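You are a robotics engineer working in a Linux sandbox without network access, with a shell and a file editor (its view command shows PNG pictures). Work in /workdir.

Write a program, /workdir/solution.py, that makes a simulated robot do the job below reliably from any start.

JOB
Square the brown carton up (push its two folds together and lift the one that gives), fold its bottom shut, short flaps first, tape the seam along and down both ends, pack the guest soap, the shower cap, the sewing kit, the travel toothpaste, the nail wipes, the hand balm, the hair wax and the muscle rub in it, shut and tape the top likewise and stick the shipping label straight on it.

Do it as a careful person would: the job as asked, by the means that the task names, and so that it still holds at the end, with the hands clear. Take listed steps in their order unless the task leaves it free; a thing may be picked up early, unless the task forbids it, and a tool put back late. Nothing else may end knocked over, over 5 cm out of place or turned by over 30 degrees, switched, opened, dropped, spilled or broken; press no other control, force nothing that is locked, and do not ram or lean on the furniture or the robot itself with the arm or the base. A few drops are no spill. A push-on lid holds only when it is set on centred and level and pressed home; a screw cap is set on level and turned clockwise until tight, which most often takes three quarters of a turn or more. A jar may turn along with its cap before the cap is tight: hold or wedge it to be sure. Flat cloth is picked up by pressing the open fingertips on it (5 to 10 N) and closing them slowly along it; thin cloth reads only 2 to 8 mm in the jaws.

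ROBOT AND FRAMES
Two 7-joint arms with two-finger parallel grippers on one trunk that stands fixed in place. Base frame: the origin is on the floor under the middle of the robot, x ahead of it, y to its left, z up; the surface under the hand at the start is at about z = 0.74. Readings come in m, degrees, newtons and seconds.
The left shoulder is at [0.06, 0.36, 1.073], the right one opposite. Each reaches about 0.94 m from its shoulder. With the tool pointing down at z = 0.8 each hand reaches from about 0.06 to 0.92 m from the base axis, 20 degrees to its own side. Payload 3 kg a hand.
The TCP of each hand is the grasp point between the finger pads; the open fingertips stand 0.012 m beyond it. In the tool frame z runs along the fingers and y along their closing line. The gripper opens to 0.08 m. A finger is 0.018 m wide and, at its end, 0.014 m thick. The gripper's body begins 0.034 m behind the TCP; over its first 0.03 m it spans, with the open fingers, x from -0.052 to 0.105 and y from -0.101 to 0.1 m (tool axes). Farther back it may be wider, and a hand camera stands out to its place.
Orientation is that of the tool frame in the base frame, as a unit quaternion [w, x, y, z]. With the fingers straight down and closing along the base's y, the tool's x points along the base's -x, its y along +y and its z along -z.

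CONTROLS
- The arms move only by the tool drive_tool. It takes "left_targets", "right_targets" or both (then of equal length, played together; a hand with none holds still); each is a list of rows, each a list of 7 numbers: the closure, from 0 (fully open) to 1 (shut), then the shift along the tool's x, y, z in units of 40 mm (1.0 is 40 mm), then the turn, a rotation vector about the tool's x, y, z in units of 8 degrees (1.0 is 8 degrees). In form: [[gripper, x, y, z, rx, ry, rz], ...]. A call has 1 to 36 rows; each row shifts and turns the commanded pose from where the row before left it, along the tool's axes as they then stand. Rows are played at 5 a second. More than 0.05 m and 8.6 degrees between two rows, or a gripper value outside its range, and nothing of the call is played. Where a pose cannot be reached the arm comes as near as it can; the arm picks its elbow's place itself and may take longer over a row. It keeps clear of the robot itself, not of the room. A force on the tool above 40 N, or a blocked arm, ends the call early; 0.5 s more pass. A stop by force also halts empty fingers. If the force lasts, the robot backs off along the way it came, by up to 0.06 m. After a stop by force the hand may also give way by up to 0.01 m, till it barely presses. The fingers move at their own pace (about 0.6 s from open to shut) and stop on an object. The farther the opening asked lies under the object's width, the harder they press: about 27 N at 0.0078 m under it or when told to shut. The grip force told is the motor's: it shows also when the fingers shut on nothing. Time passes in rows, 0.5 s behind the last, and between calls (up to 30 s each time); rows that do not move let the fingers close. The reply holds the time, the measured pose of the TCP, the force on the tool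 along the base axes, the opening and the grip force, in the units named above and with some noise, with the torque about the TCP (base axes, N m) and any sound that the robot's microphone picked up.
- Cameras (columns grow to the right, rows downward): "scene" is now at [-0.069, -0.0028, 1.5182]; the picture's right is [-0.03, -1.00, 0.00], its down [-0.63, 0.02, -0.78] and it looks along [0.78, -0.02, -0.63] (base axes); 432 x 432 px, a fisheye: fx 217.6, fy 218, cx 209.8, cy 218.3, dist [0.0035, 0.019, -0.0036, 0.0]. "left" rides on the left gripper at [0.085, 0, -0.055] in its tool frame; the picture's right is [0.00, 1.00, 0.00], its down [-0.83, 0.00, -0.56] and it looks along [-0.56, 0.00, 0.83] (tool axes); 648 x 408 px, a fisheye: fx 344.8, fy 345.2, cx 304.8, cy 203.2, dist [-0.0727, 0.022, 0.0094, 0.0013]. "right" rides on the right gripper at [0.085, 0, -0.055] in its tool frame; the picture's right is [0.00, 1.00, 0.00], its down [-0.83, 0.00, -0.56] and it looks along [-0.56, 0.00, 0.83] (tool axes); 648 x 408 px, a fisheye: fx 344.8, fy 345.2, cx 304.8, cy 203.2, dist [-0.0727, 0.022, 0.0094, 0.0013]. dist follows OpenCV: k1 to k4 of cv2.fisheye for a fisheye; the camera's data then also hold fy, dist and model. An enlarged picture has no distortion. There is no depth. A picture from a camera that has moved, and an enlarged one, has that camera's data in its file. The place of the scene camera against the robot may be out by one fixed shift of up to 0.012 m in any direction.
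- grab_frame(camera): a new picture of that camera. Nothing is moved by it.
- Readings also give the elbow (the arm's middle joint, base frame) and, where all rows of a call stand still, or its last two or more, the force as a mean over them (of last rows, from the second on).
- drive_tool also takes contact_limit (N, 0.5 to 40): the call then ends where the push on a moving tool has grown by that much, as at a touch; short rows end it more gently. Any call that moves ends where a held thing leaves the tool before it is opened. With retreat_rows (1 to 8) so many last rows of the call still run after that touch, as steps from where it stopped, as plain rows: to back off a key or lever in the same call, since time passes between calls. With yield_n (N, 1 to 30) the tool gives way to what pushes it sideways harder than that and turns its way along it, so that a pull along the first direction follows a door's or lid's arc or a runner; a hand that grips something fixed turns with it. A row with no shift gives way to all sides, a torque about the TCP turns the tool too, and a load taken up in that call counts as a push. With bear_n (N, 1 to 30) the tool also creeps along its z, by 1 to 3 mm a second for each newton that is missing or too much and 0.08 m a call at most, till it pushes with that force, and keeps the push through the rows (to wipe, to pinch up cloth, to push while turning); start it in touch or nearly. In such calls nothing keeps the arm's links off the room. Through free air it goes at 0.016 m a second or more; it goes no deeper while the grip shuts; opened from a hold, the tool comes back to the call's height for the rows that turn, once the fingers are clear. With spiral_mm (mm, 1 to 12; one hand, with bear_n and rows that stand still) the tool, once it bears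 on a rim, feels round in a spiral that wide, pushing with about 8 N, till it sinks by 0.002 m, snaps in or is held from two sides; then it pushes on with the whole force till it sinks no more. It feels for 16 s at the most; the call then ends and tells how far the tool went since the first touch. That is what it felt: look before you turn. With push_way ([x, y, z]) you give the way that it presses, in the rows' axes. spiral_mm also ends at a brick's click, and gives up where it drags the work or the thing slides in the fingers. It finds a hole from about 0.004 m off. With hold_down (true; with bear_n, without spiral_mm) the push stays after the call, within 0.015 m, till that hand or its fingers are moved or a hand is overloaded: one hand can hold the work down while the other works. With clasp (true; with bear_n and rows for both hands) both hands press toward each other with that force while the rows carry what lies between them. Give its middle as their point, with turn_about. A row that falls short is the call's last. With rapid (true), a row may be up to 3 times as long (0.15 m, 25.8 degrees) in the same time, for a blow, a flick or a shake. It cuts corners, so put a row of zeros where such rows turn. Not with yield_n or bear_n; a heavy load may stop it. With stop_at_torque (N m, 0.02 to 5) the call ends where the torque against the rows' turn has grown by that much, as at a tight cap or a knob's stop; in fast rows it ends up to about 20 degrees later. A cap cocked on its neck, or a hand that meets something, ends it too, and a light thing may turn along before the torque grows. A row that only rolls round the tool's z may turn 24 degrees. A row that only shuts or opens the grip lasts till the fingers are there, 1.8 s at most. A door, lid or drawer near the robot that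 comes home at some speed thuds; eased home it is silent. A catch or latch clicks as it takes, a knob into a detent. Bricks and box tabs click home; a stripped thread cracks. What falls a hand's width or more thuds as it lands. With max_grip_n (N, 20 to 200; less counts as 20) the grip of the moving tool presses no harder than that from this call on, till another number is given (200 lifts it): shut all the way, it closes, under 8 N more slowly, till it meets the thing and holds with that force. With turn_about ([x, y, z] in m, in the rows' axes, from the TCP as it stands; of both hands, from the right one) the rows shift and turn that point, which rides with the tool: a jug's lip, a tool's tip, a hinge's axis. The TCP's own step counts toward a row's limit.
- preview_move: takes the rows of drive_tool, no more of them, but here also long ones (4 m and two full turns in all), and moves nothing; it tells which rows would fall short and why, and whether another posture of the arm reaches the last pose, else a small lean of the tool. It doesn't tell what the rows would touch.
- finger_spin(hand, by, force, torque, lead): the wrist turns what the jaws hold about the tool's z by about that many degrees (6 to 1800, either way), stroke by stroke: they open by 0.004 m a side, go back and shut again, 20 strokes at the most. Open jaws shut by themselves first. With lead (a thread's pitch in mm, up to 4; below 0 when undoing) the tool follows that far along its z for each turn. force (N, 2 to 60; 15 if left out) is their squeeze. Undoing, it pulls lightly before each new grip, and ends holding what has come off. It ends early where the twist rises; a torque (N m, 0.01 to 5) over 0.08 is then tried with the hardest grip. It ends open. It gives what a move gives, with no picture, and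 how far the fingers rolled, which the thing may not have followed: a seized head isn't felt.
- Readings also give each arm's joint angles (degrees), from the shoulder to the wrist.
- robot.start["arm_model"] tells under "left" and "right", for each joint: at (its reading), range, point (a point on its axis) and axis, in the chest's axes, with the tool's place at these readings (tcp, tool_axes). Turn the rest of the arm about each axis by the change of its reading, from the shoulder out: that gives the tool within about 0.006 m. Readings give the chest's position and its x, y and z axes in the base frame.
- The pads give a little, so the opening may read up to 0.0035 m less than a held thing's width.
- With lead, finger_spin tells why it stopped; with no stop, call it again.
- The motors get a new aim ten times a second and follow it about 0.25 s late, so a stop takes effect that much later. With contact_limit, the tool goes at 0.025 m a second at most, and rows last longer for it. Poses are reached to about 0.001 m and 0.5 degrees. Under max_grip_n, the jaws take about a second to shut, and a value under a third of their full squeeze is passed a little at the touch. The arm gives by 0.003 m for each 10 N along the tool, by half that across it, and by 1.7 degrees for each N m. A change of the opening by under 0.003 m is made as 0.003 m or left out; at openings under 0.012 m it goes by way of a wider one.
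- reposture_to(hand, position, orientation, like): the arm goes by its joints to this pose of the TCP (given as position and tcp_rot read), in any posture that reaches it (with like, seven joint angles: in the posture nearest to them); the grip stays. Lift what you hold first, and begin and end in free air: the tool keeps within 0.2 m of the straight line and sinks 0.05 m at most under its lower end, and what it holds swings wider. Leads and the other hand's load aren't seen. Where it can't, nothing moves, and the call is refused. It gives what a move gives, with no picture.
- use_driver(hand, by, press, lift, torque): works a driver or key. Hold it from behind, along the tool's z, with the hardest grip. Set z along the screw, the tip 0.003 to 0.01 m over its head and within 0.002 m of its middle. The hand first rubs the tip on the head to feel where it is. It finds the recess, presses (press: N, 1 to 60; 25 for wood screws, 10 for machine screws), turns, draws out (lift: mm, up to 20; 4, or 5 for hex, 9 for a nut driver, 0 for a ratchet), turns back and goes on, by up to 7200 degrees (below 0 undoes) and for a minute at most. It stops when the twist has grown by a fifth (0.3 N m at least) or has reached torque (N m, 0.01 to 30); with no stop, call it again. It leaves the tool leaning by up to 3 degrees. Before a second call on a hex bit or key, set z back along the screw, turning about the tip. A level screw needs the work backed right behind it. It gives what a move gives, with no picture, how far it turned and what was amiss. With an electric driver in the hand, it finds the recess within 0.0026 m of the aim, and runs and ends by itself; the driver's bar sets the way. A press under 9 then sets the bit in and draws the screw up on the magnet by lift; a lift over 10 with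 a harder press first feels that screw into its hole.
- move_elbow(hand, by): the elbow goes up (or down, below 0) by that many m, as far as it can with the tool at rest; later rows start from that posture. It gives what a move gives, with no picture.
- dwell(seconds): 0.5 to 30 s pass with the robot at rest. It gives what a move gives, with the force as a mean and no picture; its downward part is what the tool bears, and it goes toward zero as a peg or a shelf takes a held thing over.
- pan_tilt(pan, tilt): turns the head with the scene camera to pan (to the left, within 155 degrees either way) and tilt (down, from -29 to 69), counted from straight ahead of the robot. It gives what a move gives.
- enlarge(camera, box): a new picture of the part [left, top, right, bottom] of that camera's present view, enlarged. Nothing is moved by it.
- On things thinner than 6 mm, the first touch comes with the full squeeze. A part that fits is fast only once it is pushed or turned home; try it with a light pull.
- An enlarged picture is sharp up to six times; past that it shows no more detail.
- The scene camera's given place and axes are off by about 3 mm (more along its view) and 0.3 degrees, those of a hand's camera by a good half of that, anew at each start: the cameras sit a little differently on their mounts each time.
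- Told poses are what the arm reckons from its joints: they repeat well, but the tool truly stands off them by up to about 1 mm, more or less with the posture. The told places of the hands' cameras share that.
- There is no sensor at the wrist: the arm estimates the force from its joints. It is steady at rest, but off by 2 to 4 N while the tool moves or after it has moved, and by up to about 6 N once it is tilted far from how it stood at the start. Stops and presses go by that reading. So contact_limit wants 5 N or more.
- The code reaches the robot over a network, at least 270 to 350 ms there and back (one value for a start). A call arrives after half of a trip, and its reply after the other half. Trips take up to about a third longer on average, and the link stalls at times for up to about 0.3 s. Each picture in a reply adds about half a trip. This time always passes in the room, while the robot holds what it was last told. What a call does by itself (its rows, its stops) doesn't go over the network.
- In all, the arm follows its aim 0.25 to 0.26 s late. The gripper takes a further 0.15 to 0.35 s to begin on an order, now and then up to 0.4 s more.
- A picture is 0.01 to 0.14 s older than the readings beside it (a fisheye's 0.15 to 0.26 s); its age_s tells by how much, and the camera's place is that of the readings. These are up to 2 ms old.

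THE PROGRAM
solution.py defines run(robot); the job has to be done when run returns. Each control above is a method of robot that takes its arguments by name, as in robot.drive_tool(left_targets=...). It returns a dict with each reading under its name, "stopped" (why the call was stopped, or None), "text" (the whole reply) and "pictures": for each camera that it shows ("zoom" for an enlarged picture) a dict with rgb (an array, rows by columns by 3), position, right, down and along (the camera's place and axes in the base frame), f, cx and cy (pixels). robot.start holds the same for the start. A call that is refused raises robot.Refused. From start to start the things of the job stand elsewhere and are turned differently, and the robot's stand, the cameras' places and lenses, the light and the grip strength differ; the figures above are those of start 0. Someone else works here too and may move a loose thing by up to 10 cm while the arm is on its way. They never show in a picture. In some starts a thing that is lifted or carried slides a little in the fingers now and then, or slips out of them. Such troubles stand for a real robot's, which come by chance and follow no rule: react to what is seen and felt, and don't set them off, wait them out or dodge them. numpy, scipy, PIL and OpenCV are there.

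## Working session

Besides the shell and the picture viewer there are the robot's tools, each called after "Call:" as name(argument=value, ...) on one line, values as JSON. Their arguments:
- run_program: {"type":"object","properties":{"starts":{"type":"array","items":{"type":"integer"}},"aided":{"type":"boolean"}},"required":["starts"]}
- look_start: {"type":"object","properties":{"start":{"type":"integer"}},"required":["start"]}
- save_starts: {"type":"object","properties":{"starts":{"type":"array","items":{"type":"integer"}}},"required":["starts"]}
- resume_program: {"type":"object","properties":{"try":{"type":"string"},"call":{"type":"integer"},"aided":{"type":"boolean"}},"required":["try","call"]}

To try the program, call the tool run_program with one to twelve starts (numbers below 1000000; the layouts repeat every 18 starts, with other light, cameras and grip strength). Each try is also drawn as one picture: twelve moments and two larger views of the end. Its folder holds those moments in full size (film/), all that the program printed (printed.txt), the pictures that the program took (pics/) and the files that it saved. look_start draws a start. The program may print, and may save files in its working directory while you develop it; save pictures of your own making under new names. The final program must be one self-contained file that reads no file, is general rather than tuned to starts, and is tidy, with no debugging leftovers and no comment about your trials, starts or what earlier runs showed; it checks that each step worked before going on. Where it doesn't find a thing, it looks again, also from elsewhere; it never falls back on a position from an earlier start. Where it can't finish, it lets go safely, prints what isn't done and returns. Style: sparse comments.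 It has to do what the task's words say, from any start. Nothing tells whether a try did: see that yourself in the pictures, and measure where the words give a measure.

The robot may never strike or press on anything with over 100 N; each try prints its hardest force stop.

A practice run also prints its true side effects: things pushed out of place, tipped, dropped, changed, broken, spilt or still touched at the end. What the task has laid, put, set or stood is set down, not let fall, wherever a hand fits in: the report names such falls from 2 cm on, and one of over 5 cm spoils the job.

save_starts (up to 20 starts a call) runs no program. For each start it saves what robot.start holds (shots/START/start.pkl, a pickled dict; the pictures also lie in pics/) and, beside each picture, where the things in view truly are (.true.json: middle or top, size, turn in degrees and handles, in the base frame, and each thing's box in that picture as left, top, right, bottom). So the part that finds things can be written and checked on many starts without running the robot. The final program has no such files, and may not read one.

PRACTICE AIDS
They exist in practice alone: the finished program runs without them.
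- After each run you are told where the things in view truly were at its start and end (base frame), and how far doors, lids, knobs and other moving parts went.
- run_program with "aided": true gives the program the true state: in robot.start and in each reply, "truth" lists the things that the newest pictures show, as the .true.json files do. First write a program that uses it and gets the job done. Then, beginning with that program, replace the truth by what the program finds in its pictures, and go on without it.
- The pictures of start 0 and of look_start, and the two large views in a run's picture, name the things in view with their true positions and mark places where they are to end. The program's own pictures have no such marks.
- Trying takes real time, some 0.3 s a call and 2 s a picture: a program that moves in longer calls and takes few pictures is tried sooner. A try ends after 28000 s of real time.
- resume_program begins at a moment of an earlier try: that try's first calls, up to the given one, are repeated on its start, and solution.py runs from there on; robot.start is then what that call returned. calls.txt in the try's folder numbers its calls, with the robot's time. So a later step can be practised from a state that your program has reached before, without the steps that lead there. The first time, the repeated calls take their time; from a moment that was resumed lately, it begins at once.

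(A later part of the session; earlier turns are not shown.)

```bash
cd /workdir; sed -n 1,380p src/h_job.py
```

```text
# ---------------------------------------------------------------- the job

def within(frame, poses):
    return {hand: frame @ np.array(path) for hand, path in poses.items()}


def through(poses):
    return {hand: [pair[hand] for pair in poses] for hand in SIDE}


def require(condition, trouble):
    if not condition:
        raise Trouble(trouble)


class Job:
    def __init__(self, robot):
        self.arms = Arms(robot)
        self.table = self.clutter = self.spot = self.gun = self.gun_home = self.label = None
        self.tube, self.angle = None, 0
        self.carton, self.height, self.flaps = None, TALL, np.zeros(4)
        self.goods, self.unpacked = [], list(GOODS)
        self.held = self.last = None

    def let_go(self):
        """Sets down what a hand still holds, where it came from, and lifts both hands clear."""
        arms = self.arms
        arms.sync(*SIDE)
        if self.held:
            (hand, home), self.held = self.held, None
            if arms.width(hand) > .015:
                with suppress(Trouble):
                    arms.travel(self.carry_height(), **{hand: raised(home, .02)})
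                    arms.go(**{hand: raised(home, .001)}, speed=.03)
        for hand in SIDE:
            if arms.opening[hand] < arms.width(hand) - .002:
                with suppress(Trouble):
                    arms.jaws(hand, min(arms.width(hand) + .015, .08))
        for step in (lambda T, side: (0, .03 * side * (T[2, 2] > -.5), .01),
                     lambda T, side: (0, 0, max(0, 1.02 - T[2, 3])),
                     lambda T, side: (-.06 * (T[0, 3] > .64), .04 * side, .01)):
            with suppress(Trouble):
                arms.move_by(**{hand: step(arms.aim[hand], side) for hand, side in SIDE.items()})

    def look_again(self):
        if self.spot is None:
            return
        self.look_around()
        if self.carton is None:
            self.look_at_tube()
        else:
            self.look_at_carton(self.carton, self.flaps, (0, 0, 0, 0), (60, 60, -75, -75), (88, 88, 40, 40))

    def attempt(self, step, tries):
        for done in range(tries):
            try:
                if done:
                    self.look_again()
                return step()
            except Trouble:
                self.let_go()
                if done + 1 == tries:
                    raise

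    # ------------------------------------------------------------ looking

    def fixtures(self):
        return [part for pose, shape in ((self.gun, GUN), (self.label, FEEDER)) if pose is not None for part in placed(pose, shape)]

    def loose(self, but=None):
        return [part for good in self.goods if good is not but for part in good.shape()]

    def card(self):
        if self.carton is None:
            return placed(self.tube, tube_shape(self.angle if self.angle > 6 else 0))
        return placed(self.carton, carton_shape(self.height, self.flaps))

    def overviews(self):
        """Pictures of the whole table, each time from elsewhere."""
        for x, aside in ((.66, 0), (.6, -.08), (.64, .07)):
            views = []
            self.arms.opening.update(left=.08, right=.08)
            for y in ((.33, -.18), (.08, -.48)):
                self.arms.travel(1.05, **{hand: tool((x, y[i] + aside, 1.11), 0, -12) for i, hand in enumerate(SIDE)})
                views += [self.arms.view(hand) for hand in SIDE]
            yield views

    def survey(self):
        for views in self.overviews():
            self.table = find_table(views)
            self.gun, self.label = find_gun(views, self.table), find_label(views, self.table)
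            tube = find_tube(views, self.table, self.fixtures())
            if tube and self.gun is not None and self.label is not None:
                self.tube, self.angle = tube
                if self.see_goods(views):
                    break
        else:
            raise Trouble('not all things of the job were found')
        self.clutter = find_clutter(views, self.table, self.fixtures() + self.card() + self.loose())
        x = max(.645, Plan.POINTS[self.table][:, 0].min() + .1)
        self.spot = flat(x, max(0, self.gun[1, 3] + .34), -280 * (x - .645))

    def see_goods(self, views):
        handle = apply(self.gun, block((-.17, 0), (-.045, .01), (0, .055)))
        unmarked = {self.last.name: Plan.grown(self.clutter, .015) == 0} if self.last else None
        self.goods = find_goods(views, self.table, self.fixtures() + self.card() + [handle], self.unpacked, unmarked)
        return len(self.goods) == len(self.unpacked)

    def look_around(self):
        """Finds the gun, the label and the goods anew. The good last handled may be hidden by the open carton."""
        for views in self.overviews():
            gun, label = find_gun(views, self.table, self.gun), find_label(views, self.table)
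            self.gun, self.label = self.gun if gun is None else gun, self.label if label is None else label
            if self.see_goods(views):
                return
        missing = set(self.unpacked) - {good.name for good in self.goods}
        require(self.height == TOP and self.last and missing == {self.last.name}, 'one of the goods is lost')

    def close_views(self):
        """Pictures of the carton's place from the front corners, each time from elsewhere."""
        x, y = self.spot[:2, 3]
        height = 1.12 if self.height > TOP else 1.05
        for back, aside in ((.13, .22), (.17, .16), (.08, .27)):
            self.arms.opening.update(left=0, right=0)
            self.arms.travel(height - .06, **both(lambda side: tool((x - back, y + side * aside, height))))
            for hand in SIDE:
                if self.arms.wound(hand) > 15:
                    self.arms.unwind(hand)
            yield [self.arms.view(hand) for hand in SIDE]

    def look_at_tube(self):
        for views in self.close_views():
            if found := find_tube(views, self.table, self.fixtures() + self.loose()):
                self.tube, self.angle = found
                return
        raise Trouble('the carton does not lie where it should')

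    def look_at_carton(self, expected, *flaps):
        for views in self.close_views():
            if found := find_carton(views, self.table, self.fixtures() + self.loose(), self.height, expected, flaps):
                self.carton, self.flaps = found
                return views
        raise Trouble('the carton does not stand as it should')

    # ------------------------------------------------------------ goods

    def obstacles(self, parts):
        return Obstacles(np.maximum(Plan.heights(self.fixtures() + parts), self.clutter))

    def carry_height(self):
        return .88 if self.carton is None else .96

    def flat_spot(self):
        return flat(self.spot[0, 3], self.spot[1, 3] + .036, 0)

    def lane(self):
        """The part of the table that the carton, the hands and the gun need."""
        room = [block((-.3, x), (-.3, y), [1]) for x, y in ((.105, .245), (.135, .155), (.275, .05))]
        parts = placed(flat(*self.spot[:2, 3], 0), room) + [apply(self.gun, block((-.2, .05), (-.14, .11), [1]))]
        if self.carton is None:
            parts += [np.vstack(placed(self.tube, tube_shape(0)) + placed(self.flat_spot(), tube_shape(0)))]
        return Plan.grown(Plan.heights(parts), .008) > 0

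    def open_carton(self):
        return placed(raised(self.spot, TOP), carton_shape(TOP, (0, 0, -78, -78)))

    def get_ready(self, hand):
        """Parks the other hand, and unwinds this one's arm if need be."""
        arms = self.arms
        other, = set(SIDE) - {hand}
        parked = tool((.5, .45 * SIDE[other], 1.05))
        if apart(arms.aim[other], parked)[0] > .02:
            arms.travel(self.carry_height(), **{other: parked})
        if arms.wound(hand) > 45:
            arms.travel(self.carry_height(), **{hand: tool((.5, .25 * SIDE[hand], 1.08))})
            arms.unwind(hand)

    def approach(self, good, hand, pose, opening):
        """Brings the hand over the good, has a close look, and goes down to `pose` in the good's frame."""
        arms = self.arms
        self.get_ready(hand)
        arms.opening[hand] = max(opening, .04)
        arms.travel(self.carry_height(), **{hand: raised(good.pose @ pose, .06)})
        evidence = good_evidence([arms.view(hand)], self.table, self.fixtures() + self.card() + self.loose(good))
        seen, fit = evidence.locate(good.shape(np.eye(4)), *good.pose[:2, 3], [yaw_of(good.pose)], .004)
        if good.round:
            seen[:3, :3] = good.pose[:3, :3]
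        distance, angle = apart(seen, good.pose)
        require(fit > .2 and distance < .012 and angle < 15, f'the {good.name} is not where it was')
        good.pose, arms.opening[hand] = seen, opening
        arms.go(**{hand: [raised(seen @ pose, z) for z in (.06, .03)]}, speed=.06)
        arms.go(**{hand: seen @ pose}, contact_limit=12)

    def take(self, good, grip):
        self.last = good
        self.approach(good, grip.hand, grip.pose, grip.opening)
        width = self.arms.jaws(grip.hand, 0)
        require(min(good.size) - .005 < width < grip.opening - .003, f'the {good.name} is not well gripped')
        self.held = grip.hand, good.pose @ grip.pose

    def draw_near(self, candidates):
        for good in candidates:
            if plan := pull(good, self.obstacles(self.card() + self.loose(good))):
                hand, press, path = plan
                move = inverse(good.pose) @ path
                self.approach(good, hand, raised(press, .004), 0)
                self.arms.go(**{hand: good.pose @ raised(press, -.003)}, speed=.02)
                self.arms.go(**{hand: good.pose @ move @ raised(press, -.003)}, speed=.04, spin=15)
                self.arms.move_by(**{hand: (0, 0, .06)})
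                good.pose = good.pose @ move[-1]
                return True

    def carry(self, good, grip, goal):
        """Brings the held good over the goal, no higher than it takes to clear what stands on the way."""
        arms, hand = self.arms, grip.hand
        ground = TABLE + np.maximum(Plan.grown(self.obstacles(self.card() + self.loose(good)).heights, .03), .03)
        body = np.vstack([hand_points(grip.width), *good.shape(inverse(grip.pose))])
        path = np.array(sweep(hand, arms.aim[hand], goal, 17))
        levels = [T[2, 3] + (Plan.at(ground, apply(T, body)) - apply(T, body)[:, 2]).max() + .02 for T in path]
        path[:, 2, 3] = np.minimum(maximum_filter1d(levels, 3), self.carry_height())
        arms.go(**{hand: path[0]})
        arms.go(**{hand: path[1:]}, rest=1)
        arms.sync(hand, share=.3)

    def release(self, good, grip, slack):
        width = self.arms.width(grip.hand)
        require(width > .015, f'the {good.name} slipped out')
        self.arms.jaws(grip.hand, min(width + slack, .08))
        self.held = self.last = None
        self.arms.move_by(**{grip.hand: (0, 0, self.carry_height() - self.arms.aim[grip.hand][2, 3])})

    def set_aside(self, candidates):
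        """Moves one of these goods to a free place."""
        later = self.obstacles(self.open_carton())
        allowed = (Plan.depth(self.table) > .025) & ~self.lane()
        for good in candidates:
            now = self.obstacles(self.card() + self.loose(good))
            plans = [(*free_place(good, grip, now, later, allowed), grip) for grip in grips(good, now, False)[:4]]
            cost, place, grip = min(plans, key=lambda plan: plan[0] + plan[2].cost, default=(np.inf, None, None))
            if cost < np.inf:
                self.take(good, grip)
                self.carry(good, grip, place @ grip.pose)
                self.arms.go(**{grip.hand: raised(place @ grip.pose, .02)}, speed=.12)
                self.arms.go(**{grip.hand: raised(place @ grip.pose, .001)}, speed=.03)
                self.release(good, grip, grip.opening - grip.width)
                good.pose = place
                return True

    def make_room(self):
        """Clears the carton's lane of goods, and slides the flat carton to its spot."""
        later = self.obstacles(self.open_carton())
        for _ in range(3 * len(GOODS)):
            lane = self.lane()
            awkward = [good for good in self.goods if Plan.at(lane, good.shape()[0]).any() or not grips(good, later, True)]
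            awkward.sort(key=lambda good: good.pose[0, 3])
            if self.set_aside(awkward):
                continue
            distance, angle = apart(self.tube, self.flat_spot())
            if self.angle < 12 and (distance > .012 or angle > 4):
                self.slide_flat()
            elif not self.draw_near(awkward):
                require(not any(Plan.at(lane, good.shape()[0]).any() for good in self.goods), 'goods stay in the way')
                return
        raise Trouble('the goods stay in the way')

    def put_in(self, good, grip):
        x, y, behind = BERTHS[good.name]
        heading = 180 if x < 0 else 0
        berth = self.carton @ shift(x, y, LONG_CREASE + CARD - .034) @ turn('z', heading) @ tool((-behind, 0, 0))
        self.take(good, grip)
        self.carry(good, grip, berth)
        self.arms.go(**{grip.hand: raised(berth, .075)}, speed=.12)
        try:
            self.arms.go(**{grip.hand: berth}, contact_limit=12)
        except Trouble:
            require(self.arms.pose(grip.hand)[2, 3] < berth[2, 3] + .024, f'the {good.name} does not go in')
        self.release(good, grip, .012)
        self.goods.remove(good)
        self.unpacked.remove(good.name)

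    def put_next_in(self):
        for good in self.goods:
            if ways := grips(good, self.obstacles(self.card() + self.loose(good)), True):
                self.put_in(good, ways[0])
                return True

    def push_carton(self, y):
        """Pushes the open carton sideways, with two fingers against the inside of a long wall."""
        hand = 'left' if y > self.carton[1, 3] else 'right'
        side, goal = SIDE[hand], flat(self.spot[0, 3], y, yaw_of(self.spot), self.carton[2, 3])
        inside, against = (tool((0, side * (WIDE / 2 - HALF_FINGER - gap), LONG_CREASE - .008), -90 * side) for gap in (.015, 0))
        self.get_ready(hand)
        self.arms.opening[hand] = .08
        self.arms.travel(self.carry_height(), **{hand: raised(self.carton @ inside, .055)})
        self.arms.go(**{hand: self.carton @ inside}, contact_limit=10)
        self.arms.go(**{hand: [self.carton @ against, goal @ against, goal @ inside]}, speed=.06)
        self.arms.move_by(**{hand: (0, 0, .12)})
        self.look_at_carton(goal, self.flaps)
        self.look_around()

    def pack(self):
        """A good that the carton hides or hems in is fetched while the carton is pushed out of the way."""
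        later, middle = self.obstacles(self.open_carton()), self.spot[1, 3]
        for _ in range(len(GOODS) + 6):
            lost = len(self.goods) < len(self.unpacked)
            if abs(self.carton[1, 3] - middle) > .05:
                if lost:
                    print(f'The {self.last.name} is not on the table; it may have fallen into the carton.')
                    self.unpacked, self.last = [good.name for good in self.goods], None
                hemmed = [good for good in self.goods if not grips(good, later, True)]
                if not (self.set_aside(hemmed) or self.draw_near(hemmed)):
                    self.push_carton(middle)
            elif not self.unpacked:
                return self.look_at_carton(self.carton, self.flaps)
            elif lost or not (self.put_next_in() or self.set_aside(self.goods) or self.draw_near(self.goods)):
                stray = self.last if lost else self.goods[0]
                self.push_carton(middle + (.14 if stray.pose[1, 3] < middle else -.14))
        raise Trouble('the goods cannot be taken')

    # ------------------------------------------------------------ the carton

    def slide_flat(self):
        def pressing(pose, z):
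            return within(pose, {'left': fingertip((-.02, .05, z), 0, 15, 1), 'right': fingertip((0, -.2, z), -90)})
        goal = self.flat_spot()
        self.arms.opening.update(left=.04, right=.04)
        self.arms.travel(.9, **pressing(self.tube, .025))
        self.arms.go(**pressing(self.tube, .0055), speed=.03, rest=1)
        self.arms.go(**through([pressing(blend(self.tube, goal, share), .0055) for share in (.5, 1)]), speed=.08, spin=15, rest=1)
        self.arms.go(**pressing(goal, .03))
        self.look_at_tube()

    def pop_open(self):
        """Pushes the folds together and lifts the right one; lays the carton down again if it stays flat."""
        def squeeze(*steps):
            arms.go(**within(self.tube, through([squeezing(*step) for step in steps])), speed=.03, rest=1)
            return arms.squeeze()
        arms = self.arms
        arms.travel(.9, **within(raised(self.tube, .025), squeezing(2.3, -.006)))
        squeeze((2.3, -.006))
        more = np.clip((34 - squeeze((2.3, .016))) / 2000, 0, .006)
        if squeeze((2.3, .016 + more), (6, .015 + more), (10, .013 + more), (15, .01), (20, .007), (30, .004), (35, .003)) < 11:
            return True
        squeeze((20, .004), (4, .006))

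    def bend_open(self):
        arms, tube, start = self.arms, self.tube, self.angle
        arms.opening.update(left=.06, right=.06)
        try:
            if start < 12:
                if not self.pop_open():
                    return
                start = 35
            else:
                arms.travel(1, **within(raised(tube, .03), bending(start, start, .015)))
                arms.go(**within(tube, through([bending(start, start, .015), bending(start, start)])), speed=.05)
            arms.go(**within(tube, through([bending(angle) for angle in np.linspace(start, 137, 21)])), speed=.06, rest=2)
            back = [bending(130), bending(120), bending(110, 90), bending(100, 90), bending(90, 82)]
            arms.go(**within(tube, through(back)), speed=.06)
        finally:
            arms.move_by(left=(0, .03, .015), right=(0, -.03, .015))

    def square_up(self):
        for _ in range(6):
            distance, angle = apart(self.tube, self.flat_spot())
            if self.angle > 72:
                return
            if self.angle < 12 and (distance > .012 or angle > 4):
                self.slide_flat()
            else:
                self.bend_open()
                self.look_at_tube()
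        raise Trouble('the carton does not open')

    def clasp(self, path, hold, half):
        """Takes the carton between both hands at `hold`, and carries its middle along the path."""
        def at(middle, squeeze=.007):
            return clasping(middle @ hold, half - squeeze)
```

```bash
cd /workdir; sed -n 380,724p src/h_job.py; cat src/z_run.py
```

```text
            return clasping(middle @ hold, half - squeeze)
        arms, (start, *between, end) = self.arms, path
        arms.opening.update(left=.04, right=.04)
        arms.go(**at(raised(start, .05), -.045))
        arms.go(**at(start, -.012), speed=.1)
        arms.go(**at(start), speed=.03, rest=2)
        require(arms.squeeze() > 5, 'the carton is not between the hands')
        arms.go(**through([at(middle) for middle in between]), speed=.08, spin=22, rest=1)
        arms.go(**at(raised(end, .001)), speed=.02, rest=2)
        arms.go(**at(raised(end, .001), -.02), speed=.08)

    def tip_over(self, start, hold, half, end, lift):
        """Tips the carton, whose middle is at `start`, forward by a quarter turn to stand at `end`."""
        def at(share, z):
            middle = blend(start, end, share)
            return raised(middle, z - middle[2, 3]) @ turn('y', 90 * share)
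        first, last = start[2, 3], end[2, 3]
        steps = (0, first), (0, first + .03), (.17, lift), (.5, lift + .005), (.8, lift), (1, last + .015), (1, last)
        self.clasp([at(*step) for step in steps], hold, half)

    def recentre(self):
        """Brings the carton back to its spot if it was pushed off it, unless spread flaps cover its sides."""
        goal = raised(self.spot, self.height)
        distance, angle = apart(self.carton, goal)
        if (distance > .015 or angle > 7) and min(self.flaps) > -10:
            self.clasp([self.carton, raised(self.carton, .006), raised(goal, .006), goal], shift(0, 0, .03), FLANK)
            self.arms.move_by(left=(0, .04, .1), right=(0, -.04, .1))
            self.look_at_carton(goal, self.flaps)

    def stand_up(self):
        middle = self.tube @ shift(0, -(WIDE / 2 + .028) * cos(self.angle), FLANK)
        end = flat(self.spot[0, 3] + .02, self.spot[1, 3], 0, TABLE + TALL)
        self.tip_over(middle, shift(0, 0, .028) @ turn('y', -30), END, end, .9)
        self.arms.move_by(left=(0, .02, .1), right=(0, -.02, .1))
        self.look_at_carton(end @ turn('z', 90), np.zeros(4))

    def straighten(self):
        """Turns and shifts the carton to its spot by a pinch on a long flap."""
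        goal = raised(self.spot, self.height)
        pinch = tool((0, FLANK - CARD / 2, TALL - .015), 180)
        for _ in range(4):
            distance, angle = apart(self.carton, goal)
            if distance < .012 and angle < 3:
                return
            self.arms.opening['left'] = .04
            self.arms.travel(goal[2, 3] + .17, left=raised(self.carton @ pinch, .04))
            self.arms.go(left=self.carton @ pinch, speed=.08)
            self.arms.jaws('left', 0)
            self.arms.go(left=[raised(blend(self.carton, goal, share), .002) @ pinch for share in np.linspace(0, 1, 7)], speed=.1, spin=30)
            self.arms.go(left=goal @ pinch, speed=.02)
            self.arms.jaws('left', .04)
            self.arms.move_by(left=(0, 0, .05))
            self.look_at_carton(goal, self.flaps)
        raise Trouble('the carton cannot be turned')

    def fold_short_bottom(self):
        def tuck(angles, gap=0.):
            return within(self.carton, both(lambda side: [tucking_across(side, angle, gap) for angle in angles]))
        self.arms.opening.update(left=.08, right=.08)
        self.arms.travel(1.05, **within(raised(self.carton, .04), both(lambda side: tucking_across(side, 0, .025))))
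        self.arms.go(**tuck([0], .015))
        self.arms.go(**tuck(np.linspace(0, 150, 13)), speed=.05, rest=2)
        self.arms.go(**tuck(np.linspace(150, 60, 7)), speed=.08)
        self.arms.move_by(left=(0, .03, .09), right=(0, -.03, .09))
        self.look_at_carton(self.carton, (85, 85, 0, 0))
        require(min(self.flaps[:2]) > 45, 'the short bottom flaps are not folded')

    def fold_long_bottom(self):
        def fold(angles, gap=0.):
            return within(self.carton, both(lambda side: [folding(side, angle, gap) for angle in angles]))
        arms = self.arms
        arms.opening.update(left=.06, right=.06)
        arms.travel(1.05, **within(raised(self.carton, .04), both(lambda side: folding(side, 0, .035))))
        arms.go(**fold([0], .012))
        arms.go(**fold(np.linspace(0, 90, 10)), speed=.05, rest=1)
        arms.go(**fold(np.linspace(80, 30, 5)), speed=.08)
        arms.move_by(left=(0, .03, .05), right=(0, -.03, .05))
        self.look_at_carton(self.carton, (90, 90, 45, 45))
        require(min(self.flaps[2:]) > 25, 'the long bottom flaps are not folded')

    def shut_bottom(self):
        arms = self.arms
        self.recentre()
        arms.opening['left'] = .07
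        arms.travel(1.02, left=self.carton @ straddling(.08))
        arms.go(left=self.carton @ straddling(.029), speed=.08, rest=1)
        for gap, opening, speed in ((.009, .058, .05), (-.009, .05, .03)):
            arms.opening['left'] = opening
            arms.go(left=self.carton @ straddling(gap), speed=speed)
        self.tape(BOTTOM_TAIL)

    def turn_over(self):
        middle = self.carton
        on_end, upright = (flat(*self.spot[:2, 3], 0, TABLE + z) for z in (END, TOP))
        self.tip_over(middle, shift(0, 0, .015) @ turn('y', -55), FLANK, on_end, .92)
        self.tip_over(on_end, shift(-.04, 0, 0) @ turn('y', -90), FLANK, upright, .92)
        self.arms.move_by(left=(0, .04, .1), right=(0, -.04, .1))
        self.height = TOP
        self.look_at_carton(upright, np.zeros(4))
        self.straighten()

    def splay(self):
        def push(angles, gap=0.):
            return within(self.carton, both(lambda side: [splaying(side, angle, gap) for angle in angles]))
        arms = self.arms
        arms.opening.update(left=.06, right=.06)
        arms.travel(.98, **within(raised(self.carton, .06), both(lambda side: splaying(side, 0, .016))))
        arms.go(**push([0], .016), speed=.1)
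        arms.go(**push(np.linspace(0, -145, 13)), speed=.06, rest=2)
        arms.go(**push(np.linspace(-145, -30, 7)), speed=.1)
        arms.move_by(left=(0, 0, .08), right=(0, 0, .08))
        self.look_at_carton(self.carton, (0, 0, -78, -78))
        require(max(self.flaps[2:]) < -60, 'the long top flaps are not spread')

    def fold_short_top(self):
        def tuck(angles, gap=0.):
            return within(self.carton, both(lambda side: [tucking(side, angle, gap) for angle in angles]))
        arms = self.arms
        arms.opening.update(left=.08, right=0)
        arms.travel(.98, **both(lambda side: shift(0, .05 * side, .07) @ self.carton @ tucking(side, 0, .012)))
        arms.go(**within(raised(self.carton, .06), both(lambda side: tucking(side, 0, .012))))
        arms.go(**tuck([0], .012), speed=.1)
        arms.go(**tuck(np.linspace(0, 112, 9)), speed=.06, rest=2)
        arms.go(**tuck(np.linspace(112, 40, 7)), speed=.1)
        arms.move_by(left=(0, 0, .07), right=(0, 0, .07))
        arms.move_by(left=(0, .12, 0), right=(0, -.12, 0))
        self.look_at_carton(self.carton, (55, 55, *self.flaps[2:]))
        require(min(self.flaps[:2]) > 35, 'the short top flaps are not folded')

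    def shut_top(self):
        def shove(side, angles, gap=0.):
            return [carton @ shoving(side, angle, gap, .06 if side < 0 else 0) for angle in angles]
        self.recentre()
        arms, carton = self.arms, self.carton
        left, right = np.where(self.flaps[2:] < -10, -78, 0)
        arms.opening.update(left=0, right=.05)
        arms.travel(.98, left=carton @ palming(.14), right=shift(0, -.03, .08) @ shove(-1, [right], .02)[0])
        arms.go(right=shove(-1, [right], .02), speed=.1)
        if right < 0:
            arms.go([carton @ palming(gap) for gap in (.05, .01, -.005)], speed=.05, rest=1)
        arms.go(right=shove(-1, np.linspace(right, 62, 13)), speed=.08, rest=1)
        arms.go(carton @ palming(.1 if right < 0 else .14), speed=.08)
        arms.opening['left'] = .05
        arms.go(shift(0, .03, .1) @ shove(1, [left], .02)[0], shove(-1, (70, 80, 88)), speed=.1)
        arms.go(shove(1, [left], .02), shove(-1, [90], -.002), speed=.1, rest=1)
        arms.go(shove(1, np.linspace(left, 80, 14)), speed=.08, rest=2)
        arms.go(shove(1, np.linspace(70, -20, 6)) + [shift(0, .02, .05) @ shove(1, [-20])[0]], speed=.1)
        arms.opening['left'] = .058
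        arms.travel(0, left=raised(carton @ straddling(.012, 0), .05))
        arms.go(carton @ straddling(.012, 0), speed=.1)
        arms.go([carton @ straddling(0, angle) for angle in np.linspace(0, 80, 7)], speed=.06)
        arms.go(carton @ straddling(-.009), speed=.03, rest=1)
        arms.move_by(right=(0, -.08, .08))
        self.tape(TOP_TAIL)

    # ------------------------------------------------------------ tape

    def gun_grip(self):
        """The grip on the gun's handle, tilted no more than it takes to keep the hand off the label's feeder."""
        feeder = Obstacles(Plan.heights(placed(self.label, FEEDER)))
        handle = shift(0, -.0175, .03)
        for tilt in range(0, 13, 2):
            grip = raised(self.gun, .0003 * tilt) @ handle @ turn('x', -tilt) @ inverse(handle) @ GUN_GRIP
            if feeder.cost('right', np.array([grip, grip @ turn('z', -8)]), .055).max() < np.inf:
                break
        return grip, tilt

    def take_gun(self):
        arms = self.arms
        for _ in range(4):
            arms.opening['right'] = .055
            arms.travel(.93, right=self.gun @ shift(-.04, 0, .16) @ GUN_GRIP)
            found = find_gun([arms.view('right')], self.table, self.gun)
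            require(found is not None, 'the tape gun is not where it was')
            moved, self.gun = apart(found, self.gun)[0] > .015, found
            if moved:
                continue
            grip, _ = self.gun_grip()
            arms.travel(0, right=raised(grip @ turn('z', -8), .05))
            try:
                arms.go(right=grip @ turn('z', -8), contact_limit=12)
                arms.go(right=grip, rest=1)
                require(.018 < arms.jaws('right', 0) < .034, 'the tape gun is not well gripped')
                self.gun_home = found if self.gun_home is None else self.gun_home
                arms.go(right=[raised(grip, .1), self.over_gun()], speed=.15)
                self.held = 'right', grip
                return
            except Trouble:
                arms.jaws('right', .055)
        raise Trouble('the tape gun cannot be taken')

    def over_gun(self):
        return shift(.7, self.gun[1, 3], max(.94, self.carton[2, 3] + .12)) @ GUN_GRIP

    def put_gun_back(self):
        arms = self.arms
        if not self.held:
            self.take_gun()
        require(arms.width('right') > .015, 'the tape gun slipped out')
        self.gun = self.gun_home
        grip, tilt = self.gun_grip()
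        home = raised(grip, .002 + .06 * sin(tilt))
        x, y, z = (inverse(self.carton) @ arms.aim['right'] @ ROLLER)[:3, 3]
        if abs(y) < .15:
            x, tilt = (x + .015, 0) if x > 0 else (x - .03, 40)
            off, up = (self.carton @ shift(0, y, 0) @ rolling(x, height, tilt) @ inverse(ROLLER) for height in (z + .005, TOP + .04))
            arms.go(right=off, speed=.15, spin=20)
            arms.go(right=[up, shift(0, -.14, 0) @ up, self.over_gun()])
        arms.travel(.88, right=raised(home, .03))
        arms.go(right=home, speed=.03, rest=1)
        arms.jaws('right', .055)
        self.held = self.gun_home = None
        arms.go(right=[home @ turn('z', -8), raised(home, .15) @ turn('z', -8)], speed=.15, spin=20)

    def tape(self, tail):
        """The left hand already holds both long flaps down; a stop of the right one eases that push."""
        arms = self.arms
        push = arms.now['left_force'][2]
        self.take_gun()
        if (lost := push - arms.now['left_force'][2]) > 5:
            arms.move_by(speed=.02, left=(0, 0, -lost * GIVE))
        try:
            self.roll_tape(tail)
        finally:
            self.attempt(self.put_gun_back, 4)
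        arms.move_by(left=(0, .02, .06))
        self.look_at_carton(self.carton, np.full(4, 90))
        require(min(self.flaps) > 70, 'the tape does not hold the flaps')

    def roll_tape(self, tail):
        """Up the far end, along the seam and down the near end, where the blade cuts it."""
        arms, roller = self.arms, ROLLER.copy()
        far, near, top, low = END + ROLLER_RADIUS, -END - ROLLER_RADIUS, TOP + ROLLER_RADIUS, TOP - tail

        def holding(x, z, tilt):
            return self.carton @ rolling(x, z, tilt) @ inverse(roller)

        def roll(*points, speed=.03, **options):
            """Tells whether tape was heard coming off the roll."""
            before = arms.sounds.count('rip')
            arms.go(right=[holding(*point) for point in points], speed=speed, **options)
            return arms.sounds.count('rip') > before

        def lag(normal):
            return self.carton[:3, :3] @ normal @ ((arms.pose('right') - arms.aim['right']) @ roller)[:3, 3]

        def correct(direction, by):
            roller[:3, 3] += self.carton[:3, :3] @ direction @ arms.aim['right'][:3, :3] * by

        def bear(point, normal, preload):
            """From free air on, corrects the roller's place in the hand until the carton holds it back by the preload."""
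            idle = lag(normal)
            for _ in range(6):
                roll(point, speed=.02, rest=1)
                missing = preload - lag(normal) + idle
                if abs(missing) < .0008:
                    return
                correct(normal, np.clip(1.2 * missing, -.006, .006))
            require(abs(missing) < .002, 'the tape gun does not meet the carton')

        def roll_on_end(clear, pressed, heights, tilt, preload):
            """If no tape runs on the last stretch, the gun has swung in the jaws, and the seam is sought to either side."""
            for failures, aside in enumerate(np.diff((0, .018, .009, 0, -.009, .027, 0))):
                roll((clear, heights[0], tilt), speed=.1, rest=1)
                bear((pressed, heights[0], tilt), (np.sign(clear), 0, 0), preload + .0003 * failures)
                if [roll((pressed, z, tilt), speed=.02, rest=1) for z in heights[1:]][-1]:
                    return
                roll((clear, heights[-1], tilt))
                correct((0, -1, 0), aside)
            raise Trouble('the tape does not stick to an end of the carton')

        above = holding(far + .013, TOP + .028, 0)
        arms.go(right=[shift(0, -.15, 0) @ above, above], rest=1)
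        arms.sync('right', share=.5)
        arms.sounds.clear()
        roll_on_end(far + .013, far - .015, (low, low + .018), 0, .01)
        whole = roll((far - .015, TOP - .006, 0), (far - .012, top, 0), (END - .006, top + .004, 0), (END - .014, top + .004, 0), speed=.02, rest=1)
        bear((END - .014, top - .005, 0), (0, 0, 1), .0042)
        roll((END - .04, top - .005, 0))
        arms.go([self.carton @ straddling(.014), self.carton @ steadying(.012)], rest=2)
        arms.sync('left')
        arms.go(self.carton @ steadying(-.0065), speed=.03)
        whole &= roll((0, top - .005, 5), (.005 - END, top - .005, 10), speed=.04)
        roll((-.006 - END, top + .002, 30), (near - .004, TOP + .004, 55), spin=20, rest=2)
        tilt = np.clip(55 + WRIST_LIMIT - arms.joint('right', 5), 50, 70)
        roll((near - .005, TOP - .006, tilt), spin=20)
        roll_on_end(near - .005, near + .007, (TOP - .013, low + .022, low + .004), tilt, np.interp(tilt, (60, 70), (.004, .0035)))
        whole &= 'snap' not in arms.sounds
        roll((near - .008, low + .004, tilt), (near - .008, low + .008, 40), spin=18)
        for deeper in np.arange(0, .015, .002):
            roll((near + deeper, low + .008, 40), rest=2)
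            if 'snap' in arms.sounds:
                break
        require(whole, 'the tape does not lie in one piece')

    # ------------------------------------------------------------ the label

    def take_label(self):
        """The hand tilts and rolls by way of poses that keep the wrist within its range."""
        arms = self.arms
        arms.opening['right'] = .06
        arms.travel(.98, left=tool((.55, .35, 1)), right=self.label @ tool((-.05, 0, LABEL_HEIGHT + .14), 0, 14))
        found = find_label([arms.view('right')], self.table)
        require(found is not None, 'the label is not where it was')
        self.label = found
        lifted = found @ shift(-.03, 0, .12) @ pinching(0)
        point, heading = lifted[:3, 3], yaw_of(found) + 25
        tilting = [tool((.6, -.4, 1.02), -70), tool((.65, point[1], 1), heading, 30, 90), tool(point, heading, 56, 90), lifted]
        arms.travel(0, right=tilting[0])
        arms.go(right=tilting[1:] + [raised(found @ pinching(.05), .07)])
        arms.go(right=found @ pinching(.04), speed=.1, rest=1)
        arms.go(right=found @ pinching(0), speed=.04)
        with suppress(Trouble):
            arms.jaws('right', 0)
        arms.go(right=[found @ shift(-.01, 0, .02) @ pinching(0), lifted], speed=.05)
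        arms.go(right=tilting[2::-1], speed=.15)

    def stick_label(self):
        def lay(*steps, **options):
            arms.go(right=[carton @ laying(*step) for step in steps], **options)

        arms, carton, upright = self.arms, self.carton, tool((.6, -.3, 1.02), 150)
        self.take_label()
        arms.travel(0, right=upright)
        lay((35, -.011, .14), rest=1)
        arms.opening['left'] = .052
        arms.travel(0, left=shift(0, .1, 0) @ carton @ pinning(.0725, .025, .05))
        lay((35, -.011, .085), (35, -.014, .072), (42, -.026, .056), (50, -.035, .038), (58, -.038, .022), speed=.04, spin=15)
        arms.go(carton @ pinning(.0725, .025, .012), speed=.1)
        arms.go(carton @ pinning(.0725, .025, -.005), speed=.03, rest=1)
        arms.jaws('right', .012)
        lay((58, -.044, .021), (58, -.056, .021), (58, -.064, .022), (58, -.08, .025), speed=.02)
        arms.go(right=[carton @ laying(58, -.1, .08), shift(0, -.2, .06) @ carton @ laying(58, -.1, .08), upright])
        arms.move_by(left=(0, 0, .015))
        arms.opening['left'] = .042
        for x in (.021, .007, -.007, -.021):
            arms.go(carton @ pinning(x, .005, .008), speed=.05, rest=1)
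            arms.go(carton @ pinning(x, .005, -.0045), speed=.03, rest=1)
            arms.go(carton @ pinning(x, .005, .008), speed=.05)
        arms.move_by(left=(0, .1, .1))
        views = self.look_at_carton(carton, self.flaps)
        askew = find_stuck_label(views, self.carton @ LABEL_PLACE)
        require(askew is not None, 'the label is not on the carton')
        if abs(askew) > 10:
            print(f'The label sticks {abs(askew):.0f} degrees askew.')


def run(robot):
    job = Job(robot)
    steps = [
        ('finding the things', job.survey, 2),
        ('making room', job.make_room, 6),
        ('squaring the carton up', job.square_up, 3),
        ('standing it on end', job.stand_up, 3),
        ('folding the short bottom flaps', job.fold_short_bottom, 3),
        ('turning it seam forward', job.straighten, 3),
        ('folding the long bottom flaps', job.fold_long_bottom, 3),
        ('taping the bottom', job.shut_bottom, 4),
        ('turning it over', job.turn_over, 3),
        ('spreading the top flaps', job.splay, 3),
        ('packing the goods', job.pack, 8),
        ('folding the short top flaps', job.fold_short_top, 3),
        ('shutting and taping the top', job.shut_top, 4),
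        ('sticking the label on', job.stick_label, 3),
    ]
    for done, (_, step, tries) in enumerate(steps):
        try:
            job.attempt(step, tries)
        except Trouble as trouble:
            print(f'Stopped because {trouble}. Not done:', ', '.join(name for name, *_ in steps[done:]))
            return
```

```bash
cd /workdir; cat src/e_arms.py src/f_plan.py
```

```text
# ---------------------------------------------------------------- moving

def heading_of(T):
    return np.degrees(np.arctan2(-T[..., 1, 0] - T[..., 0, 1], T[..., 1, 1] - T[..., 0, 0]))


def from_shoulder(hand, point):
    return point - (.06, .36 * SIDE[hand], 1.073)


def twist(hand, T):
    """How far the wrist is rolled from the middle of its range."""
    out = from_shoulder(hand, T[..., :3, 3])
    return wrap(heading_of(T) - np.degrees(np.arctan2(out[..., 1], out[..., 0])) + 45 * SIDE[hand])


def reachable(hand, T, limit=.708):
    wrist = from_shoulder(hand, T[..., :3, 3] - .2104 * T[..., :3, 2])
    along = (wrist * T[..., :3, 2]).sum(-1)
    across = np.sqrt((wrist ** 2).sum(-1) - along ** 2)
    cramped = (across < .31) & (np.hypot(along, across) < .62)
    return (np.hypot(along, across - .088) < limit) & (abs(twist(hand, T)) < 155) & ~cramped


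def sweep(hand, A, B, count=5):
    """Poses from A to B, with the wrist rolling the way round that it can."""
    by = wrap(heading_of(B) - heading_of(A))
    if max(A[2, 2], B[2, 2]) < -.6:
        by += 360 * round((twist(hand, B) - twist(hand, A) - by) / 360)
    return [blend(A, B @ turn('z', by), share) @ turn('z', -by * share) for share in np.linspace(0, 1, count)]


class Arms:
    def __init__(self, robot):
        self.robot, self.now, self.sounds = robot, robot.start, []
        self.aim = {hand: self.pose(hand) for hand in SIDE}
        self.opening = {hand: self.width(hand) for hand in SIDE}

    def pose(self, hand):
        T = shift(self.now[hand + '_position'])
        T[:3, :3] = Rotation.from_quat(np.roll(self.now[hand + '_tcp_rot'], -1)).as_matrix()
        return T

    def width(self, hand):
        return self.now[hand + '_width']

    def squeeze(self):
        """The force with which the hands press what lies between them."""
        return (self.now['left_force'][1] - self.now['right_force'][1]) / 2

    def view(self, hand):
        return View(self.robot.grab_frame(camera=hand)['pictures'][hand], self.pose(hand), self.width(hand))

    def sync(self, *hands, share=1.):
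        """Takes the measured poses for the commanded ones, or in part, to follow their slow drift."""
        for hand in hands:
            self.aim[hand] = blend(self.aim[hand], self.pose(hand), share)

    def row(self, hand, T):
        step, self.aim[hand] = inverse(self.aim[hand]) @ T, T
        return [float(v) for v in (np.clip(1 - self.opening[hand] / .08, 0, 1), *step[:3, 3] / .04, *np.degrees(rotvec(step)) / 8)]

    def go(self, left=None, right=None, speed=.22, spin=40., rest=0, **options):
        """Drives the hands, in step, through a pose or a list of poses each."""
        paths = {hand: [self.aim[hand], *np.reshape(path, (-1, 4, 4))]
                 for hand, path in zip(SIDE, (left, right)) if path is not None}
        legs = max(map(len, paths.values())) - 1
        paths = {hand: path + path[-1:] * (legs + 2 - len(path)) for hand, path in paths.items()}
        rows = [5 * max(max(np.divide(apart(*path[i:i + 2]), (speed, spin))) for path in paths.values()) for i in range(legs)]
        marks = np.cumsum([0] + [n + 1e-9 if n < 2 else np.ceil(n) for n in rows])
        steps = np.interp(np.linspace(0, marks[-1], int(np.ceil(marks[-1])) + 1)[1:], marks, range(legs + 1))
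        steps = [*steps] + [legs] * rest
        for first in range(0, len(steps), 36):
            targets = {hand + '_targets': [self.row(hand, blend(*path[int(s):int(s) + 2], s % 1)) for s in steps[first:first + 36]]
                       for hand, path in paths.items()}
            self.now = self.robot.drive_tool(**targets, **options)
            self.sounds += re.findall(r'\w+', ' '.join(re.findall(r'^heard:(.*)', self.now['text'], re.M)))
            if self.now['stopped']:
                self.sync(*paths)
                raise Trouble(self.now['stopped'])
            if 'out of reach' in self.now['text']:
                self.sync(*paths)
        if any((np.array(apart(self.aim[hand], path[-1])) > (.006, 4)).any() for hand, path in paths.items()):
            raise Trouble('a pose is out of reach')

    def travel(self, height, speed=.22, **goals):
        """Up to a height, across and down to the goals, all of it in free air."""
        def lifted(T):
            return raised(T, max(0, height - T[2, 3]))
        self.go(**{hand: sweep(hand, lifted(self.aim[hand]), lifted(goal)) + [goal] for hand, goal in goals.items()},
                speed=speed, rest=1)
        self.sync(*goals, share=.3)

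    def move_by(self, speed=.15, **shifts):
        self.go(**{hand: shift(by) @ self.aim[hand] for hand, by in shifts.items()}, speed=speed)

    def jaws(self, hand, opening):
        self.opening[hand] = opening
        self.go(**{hand: self.aim[hand]}, rest=3)
        return self.width(hand)

    def joint(self, hand, number):
        return self.now[hand + '_joint angles'][number - 1]

    def wound(self, hand):
        return abs(self.joint(hand, 3))

    def unwind(self, hand):
        """Turns the upper arm back to its middle while the tool keeps its pose, if there is a way."""
        q, T = self.now[hand + '_joint angles'], self.aim[hand]
        try:
            self.now = self.robot.reposture_to(
                hand=hand, position=T[:3, 3].tolist(), like=[q[0] + q[2], -15, 0, q[3], 0, q[5], q[6]],
                orientation=np.roll(Rotation.from_matrix(T[:3, :3]).as_quat(), 1).tolist())
        except self.robot.Refused:
            return
        if self.now['stopped']:
            self.sync(hand)


# ---------------------------------------------------------------- choosing grips and places

@dataclass
class Grip:
    hand: str
    pose: np.ndarray  # of the tool, in the good's frame
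    width: float
    opening: float
    cost: float


class Obstacles:
    def __init__(self, heights):
        self.heights = heights
        self.tight, self.roomy = Plan.grown(heights, .003), Plan.grown(heights, .01)

    def cost(self, hand, poses, opening, limit=.708):
        """For each pose of the tool: 0 where the hand has room, 1 where it has little, else infinite."""
        cost = np.full(len(poses), np.inf)
        fine = reachable(hand, poses, limit) & reachable(hand, raised(poses, .18), limit)
        points = hand_points(opening) @ poses[fine, :3, :3].transpose(0, 2, 1) + poses[fine, None, :3, 3]
        tight, roomy = ((points[..., 2] - TABLE - Plan.at(grid, points)).min(1) > .002 for grid in (self.tight, self.roomy))
        cost[fine] = np.where(roomy, 0, np.where(tight, 1, np.inf))
        return cost


def grips(good, obstacles, packing, limit=.708):
    """The ways to take a good where it stands, the best first. For packing it is taken across, and nearly from above."""
    length, width, height = good.size
    steepest = (15 if good.round else 25) if packing else 45
    ways = [(heading, width, 0) for heading in range(0, 360, 15 if good.round else 180)]
    if not good.round and not packing and length < .072:
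        ways += [(90, length, 1), (270, length, 1)]
    level = min(max(height + .002, .026) if packing else height - .002, .032)
    found = []
    for hand in SIDE:
        for heading, across, penalty in ways:
            most = .004 if good.round else (length + width - across) / 2 - .012
            offsets = [BERTHS[good.name][2]] if packing else np.linspace(-most, most, 5)
            tries = [(lean, offset) for lean in range(-steepest, steepest + 1, 5) for offset in offsets]
            poses = np.array([turn('z', heading) @ tool((-offset, 0, level), 0, lean) for lean, offset in tries])
            for slack in (.024, .012):
                opening = min(across + slack, .08)
                costs = obstacles.cost(hand, good.pose @ poses, opening, limit) + abs(twist(hand, good.pose @ poses)) / 300
                costs += [abs(lean) / 30 + abs(offset) * 40 - 60 * (opening - across) + penalty for lean, offset in tries]
                best = costs.argmin()
                if costs[best] < np.inf:
                    far_side = SIDE[hand] * good.pose[1, 3] < -.02
                    found.append(Grip(hand, poses[best], across, opening, costs[best] + far_side))
    return sorted(found, key=lambda grip: grip.cost)


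def free_place(good, grip, now, later, allowed):
    """The best place within `allowed` to which this grip can bring the good now, and from which it can be packed later."""
    length, width, height = good.size
    cells = Plan.POINTS[::5, ::5][allowed[::5, ::5]]
    places = np.repeat([turn('z', yaw) for yaw in range(0, 360, 30)], len(cells), 0)
    places[:, :3, 3] = np.tile(cells, (12, 1))
    foot = drum(0, 0, width / 2, [0]) if good.round else block(np.linspace(-.5, .5, 7) * length, (-width / 2, width / 2), [0])
    foot = foot @ places[:, :3, :3].transpose(0, 2, 1) + places[:, None, :3, 3]
    gap = Plan.at(Plan.depth(now.heights < .002), foot).min(1)
    fine = Plan.at(allowed, foot).all(1) & (gap > .012)
    places, gap = places[fine], gap[fine]
    cost = now.cost(grip.hand, places @ grip.pose, grip.opening) + np.interp(gap, (.012, .036, .1), (2, 0, .6))
    cost += np.min([later.cost(grip.hand, places @ tool((0, 0, height - .002), heading), width + .024)
                    for heading in range(0, 360, 90 if good.round else 180)], 0)
    cost += abs(twist(grip.hand, places @ grip.pose) - twist(grip.hand, good.pose @ grip.pose)) / 400
    cost += np.linalg.norm(places[:, :2, 3] - good.pose[:2, 3], axis=1)
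    return (cost.min(), places[cost.argmin()]) if len(cost) else (np.inf, None)


def pull(good, obstacles):
    """A hand, its shut fingertips' pose on the good's top, and the poses through which they draw it within reach."""
    hand = 'left' if good.pose[1, 3] > 0 else 'right'
    out = from_shoulder(hand, good.pose[:3, 3])
    outward = np.degrees(np.arctan2(out[1], out[0]))
    middle = good.pose[:3, 3] + (0, 0, good.size[2])
    presses = np.array([fingertip(middle - short * np.array([*way(outward), 0]), outward + 180 + aside, -lean, 1)
                        for short in (0, .004, .008) for lean in (30, 35, 40, 45) for aside in (0, -15, 15)])
    fine = obstacles.cost(hand, presses, 0, .712) < np.inf
    if not fine.any():
        return None
    press = inverse(good.pose) @ presses[fine.argmax()]
    for distance in (.04, .06, .08, .1):
        for aside in (0, -30, 30, -60, 60):
            for spin in [0] if good.round else (0, -20, 20, -40, 40):
                end = shift(*-distance * way(outward + aside), 0) @ good.pose @ turn('z', spin)
                path = np.array([blend(good.pose, end, share) for share in np.linspace(0, 1, 6)])
                clear = not any(Plan.at(obstacles.heights, good.shape(pose)[0]).any() for pose in path[1:])
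                if clear and (obstacles.cost(hand, path @ press, 0, .712) < np.inf).all():
                    if grips(Good(good.name, good.size, good.round, end), obstacles, False, .698):
                        return hand, press, path
```

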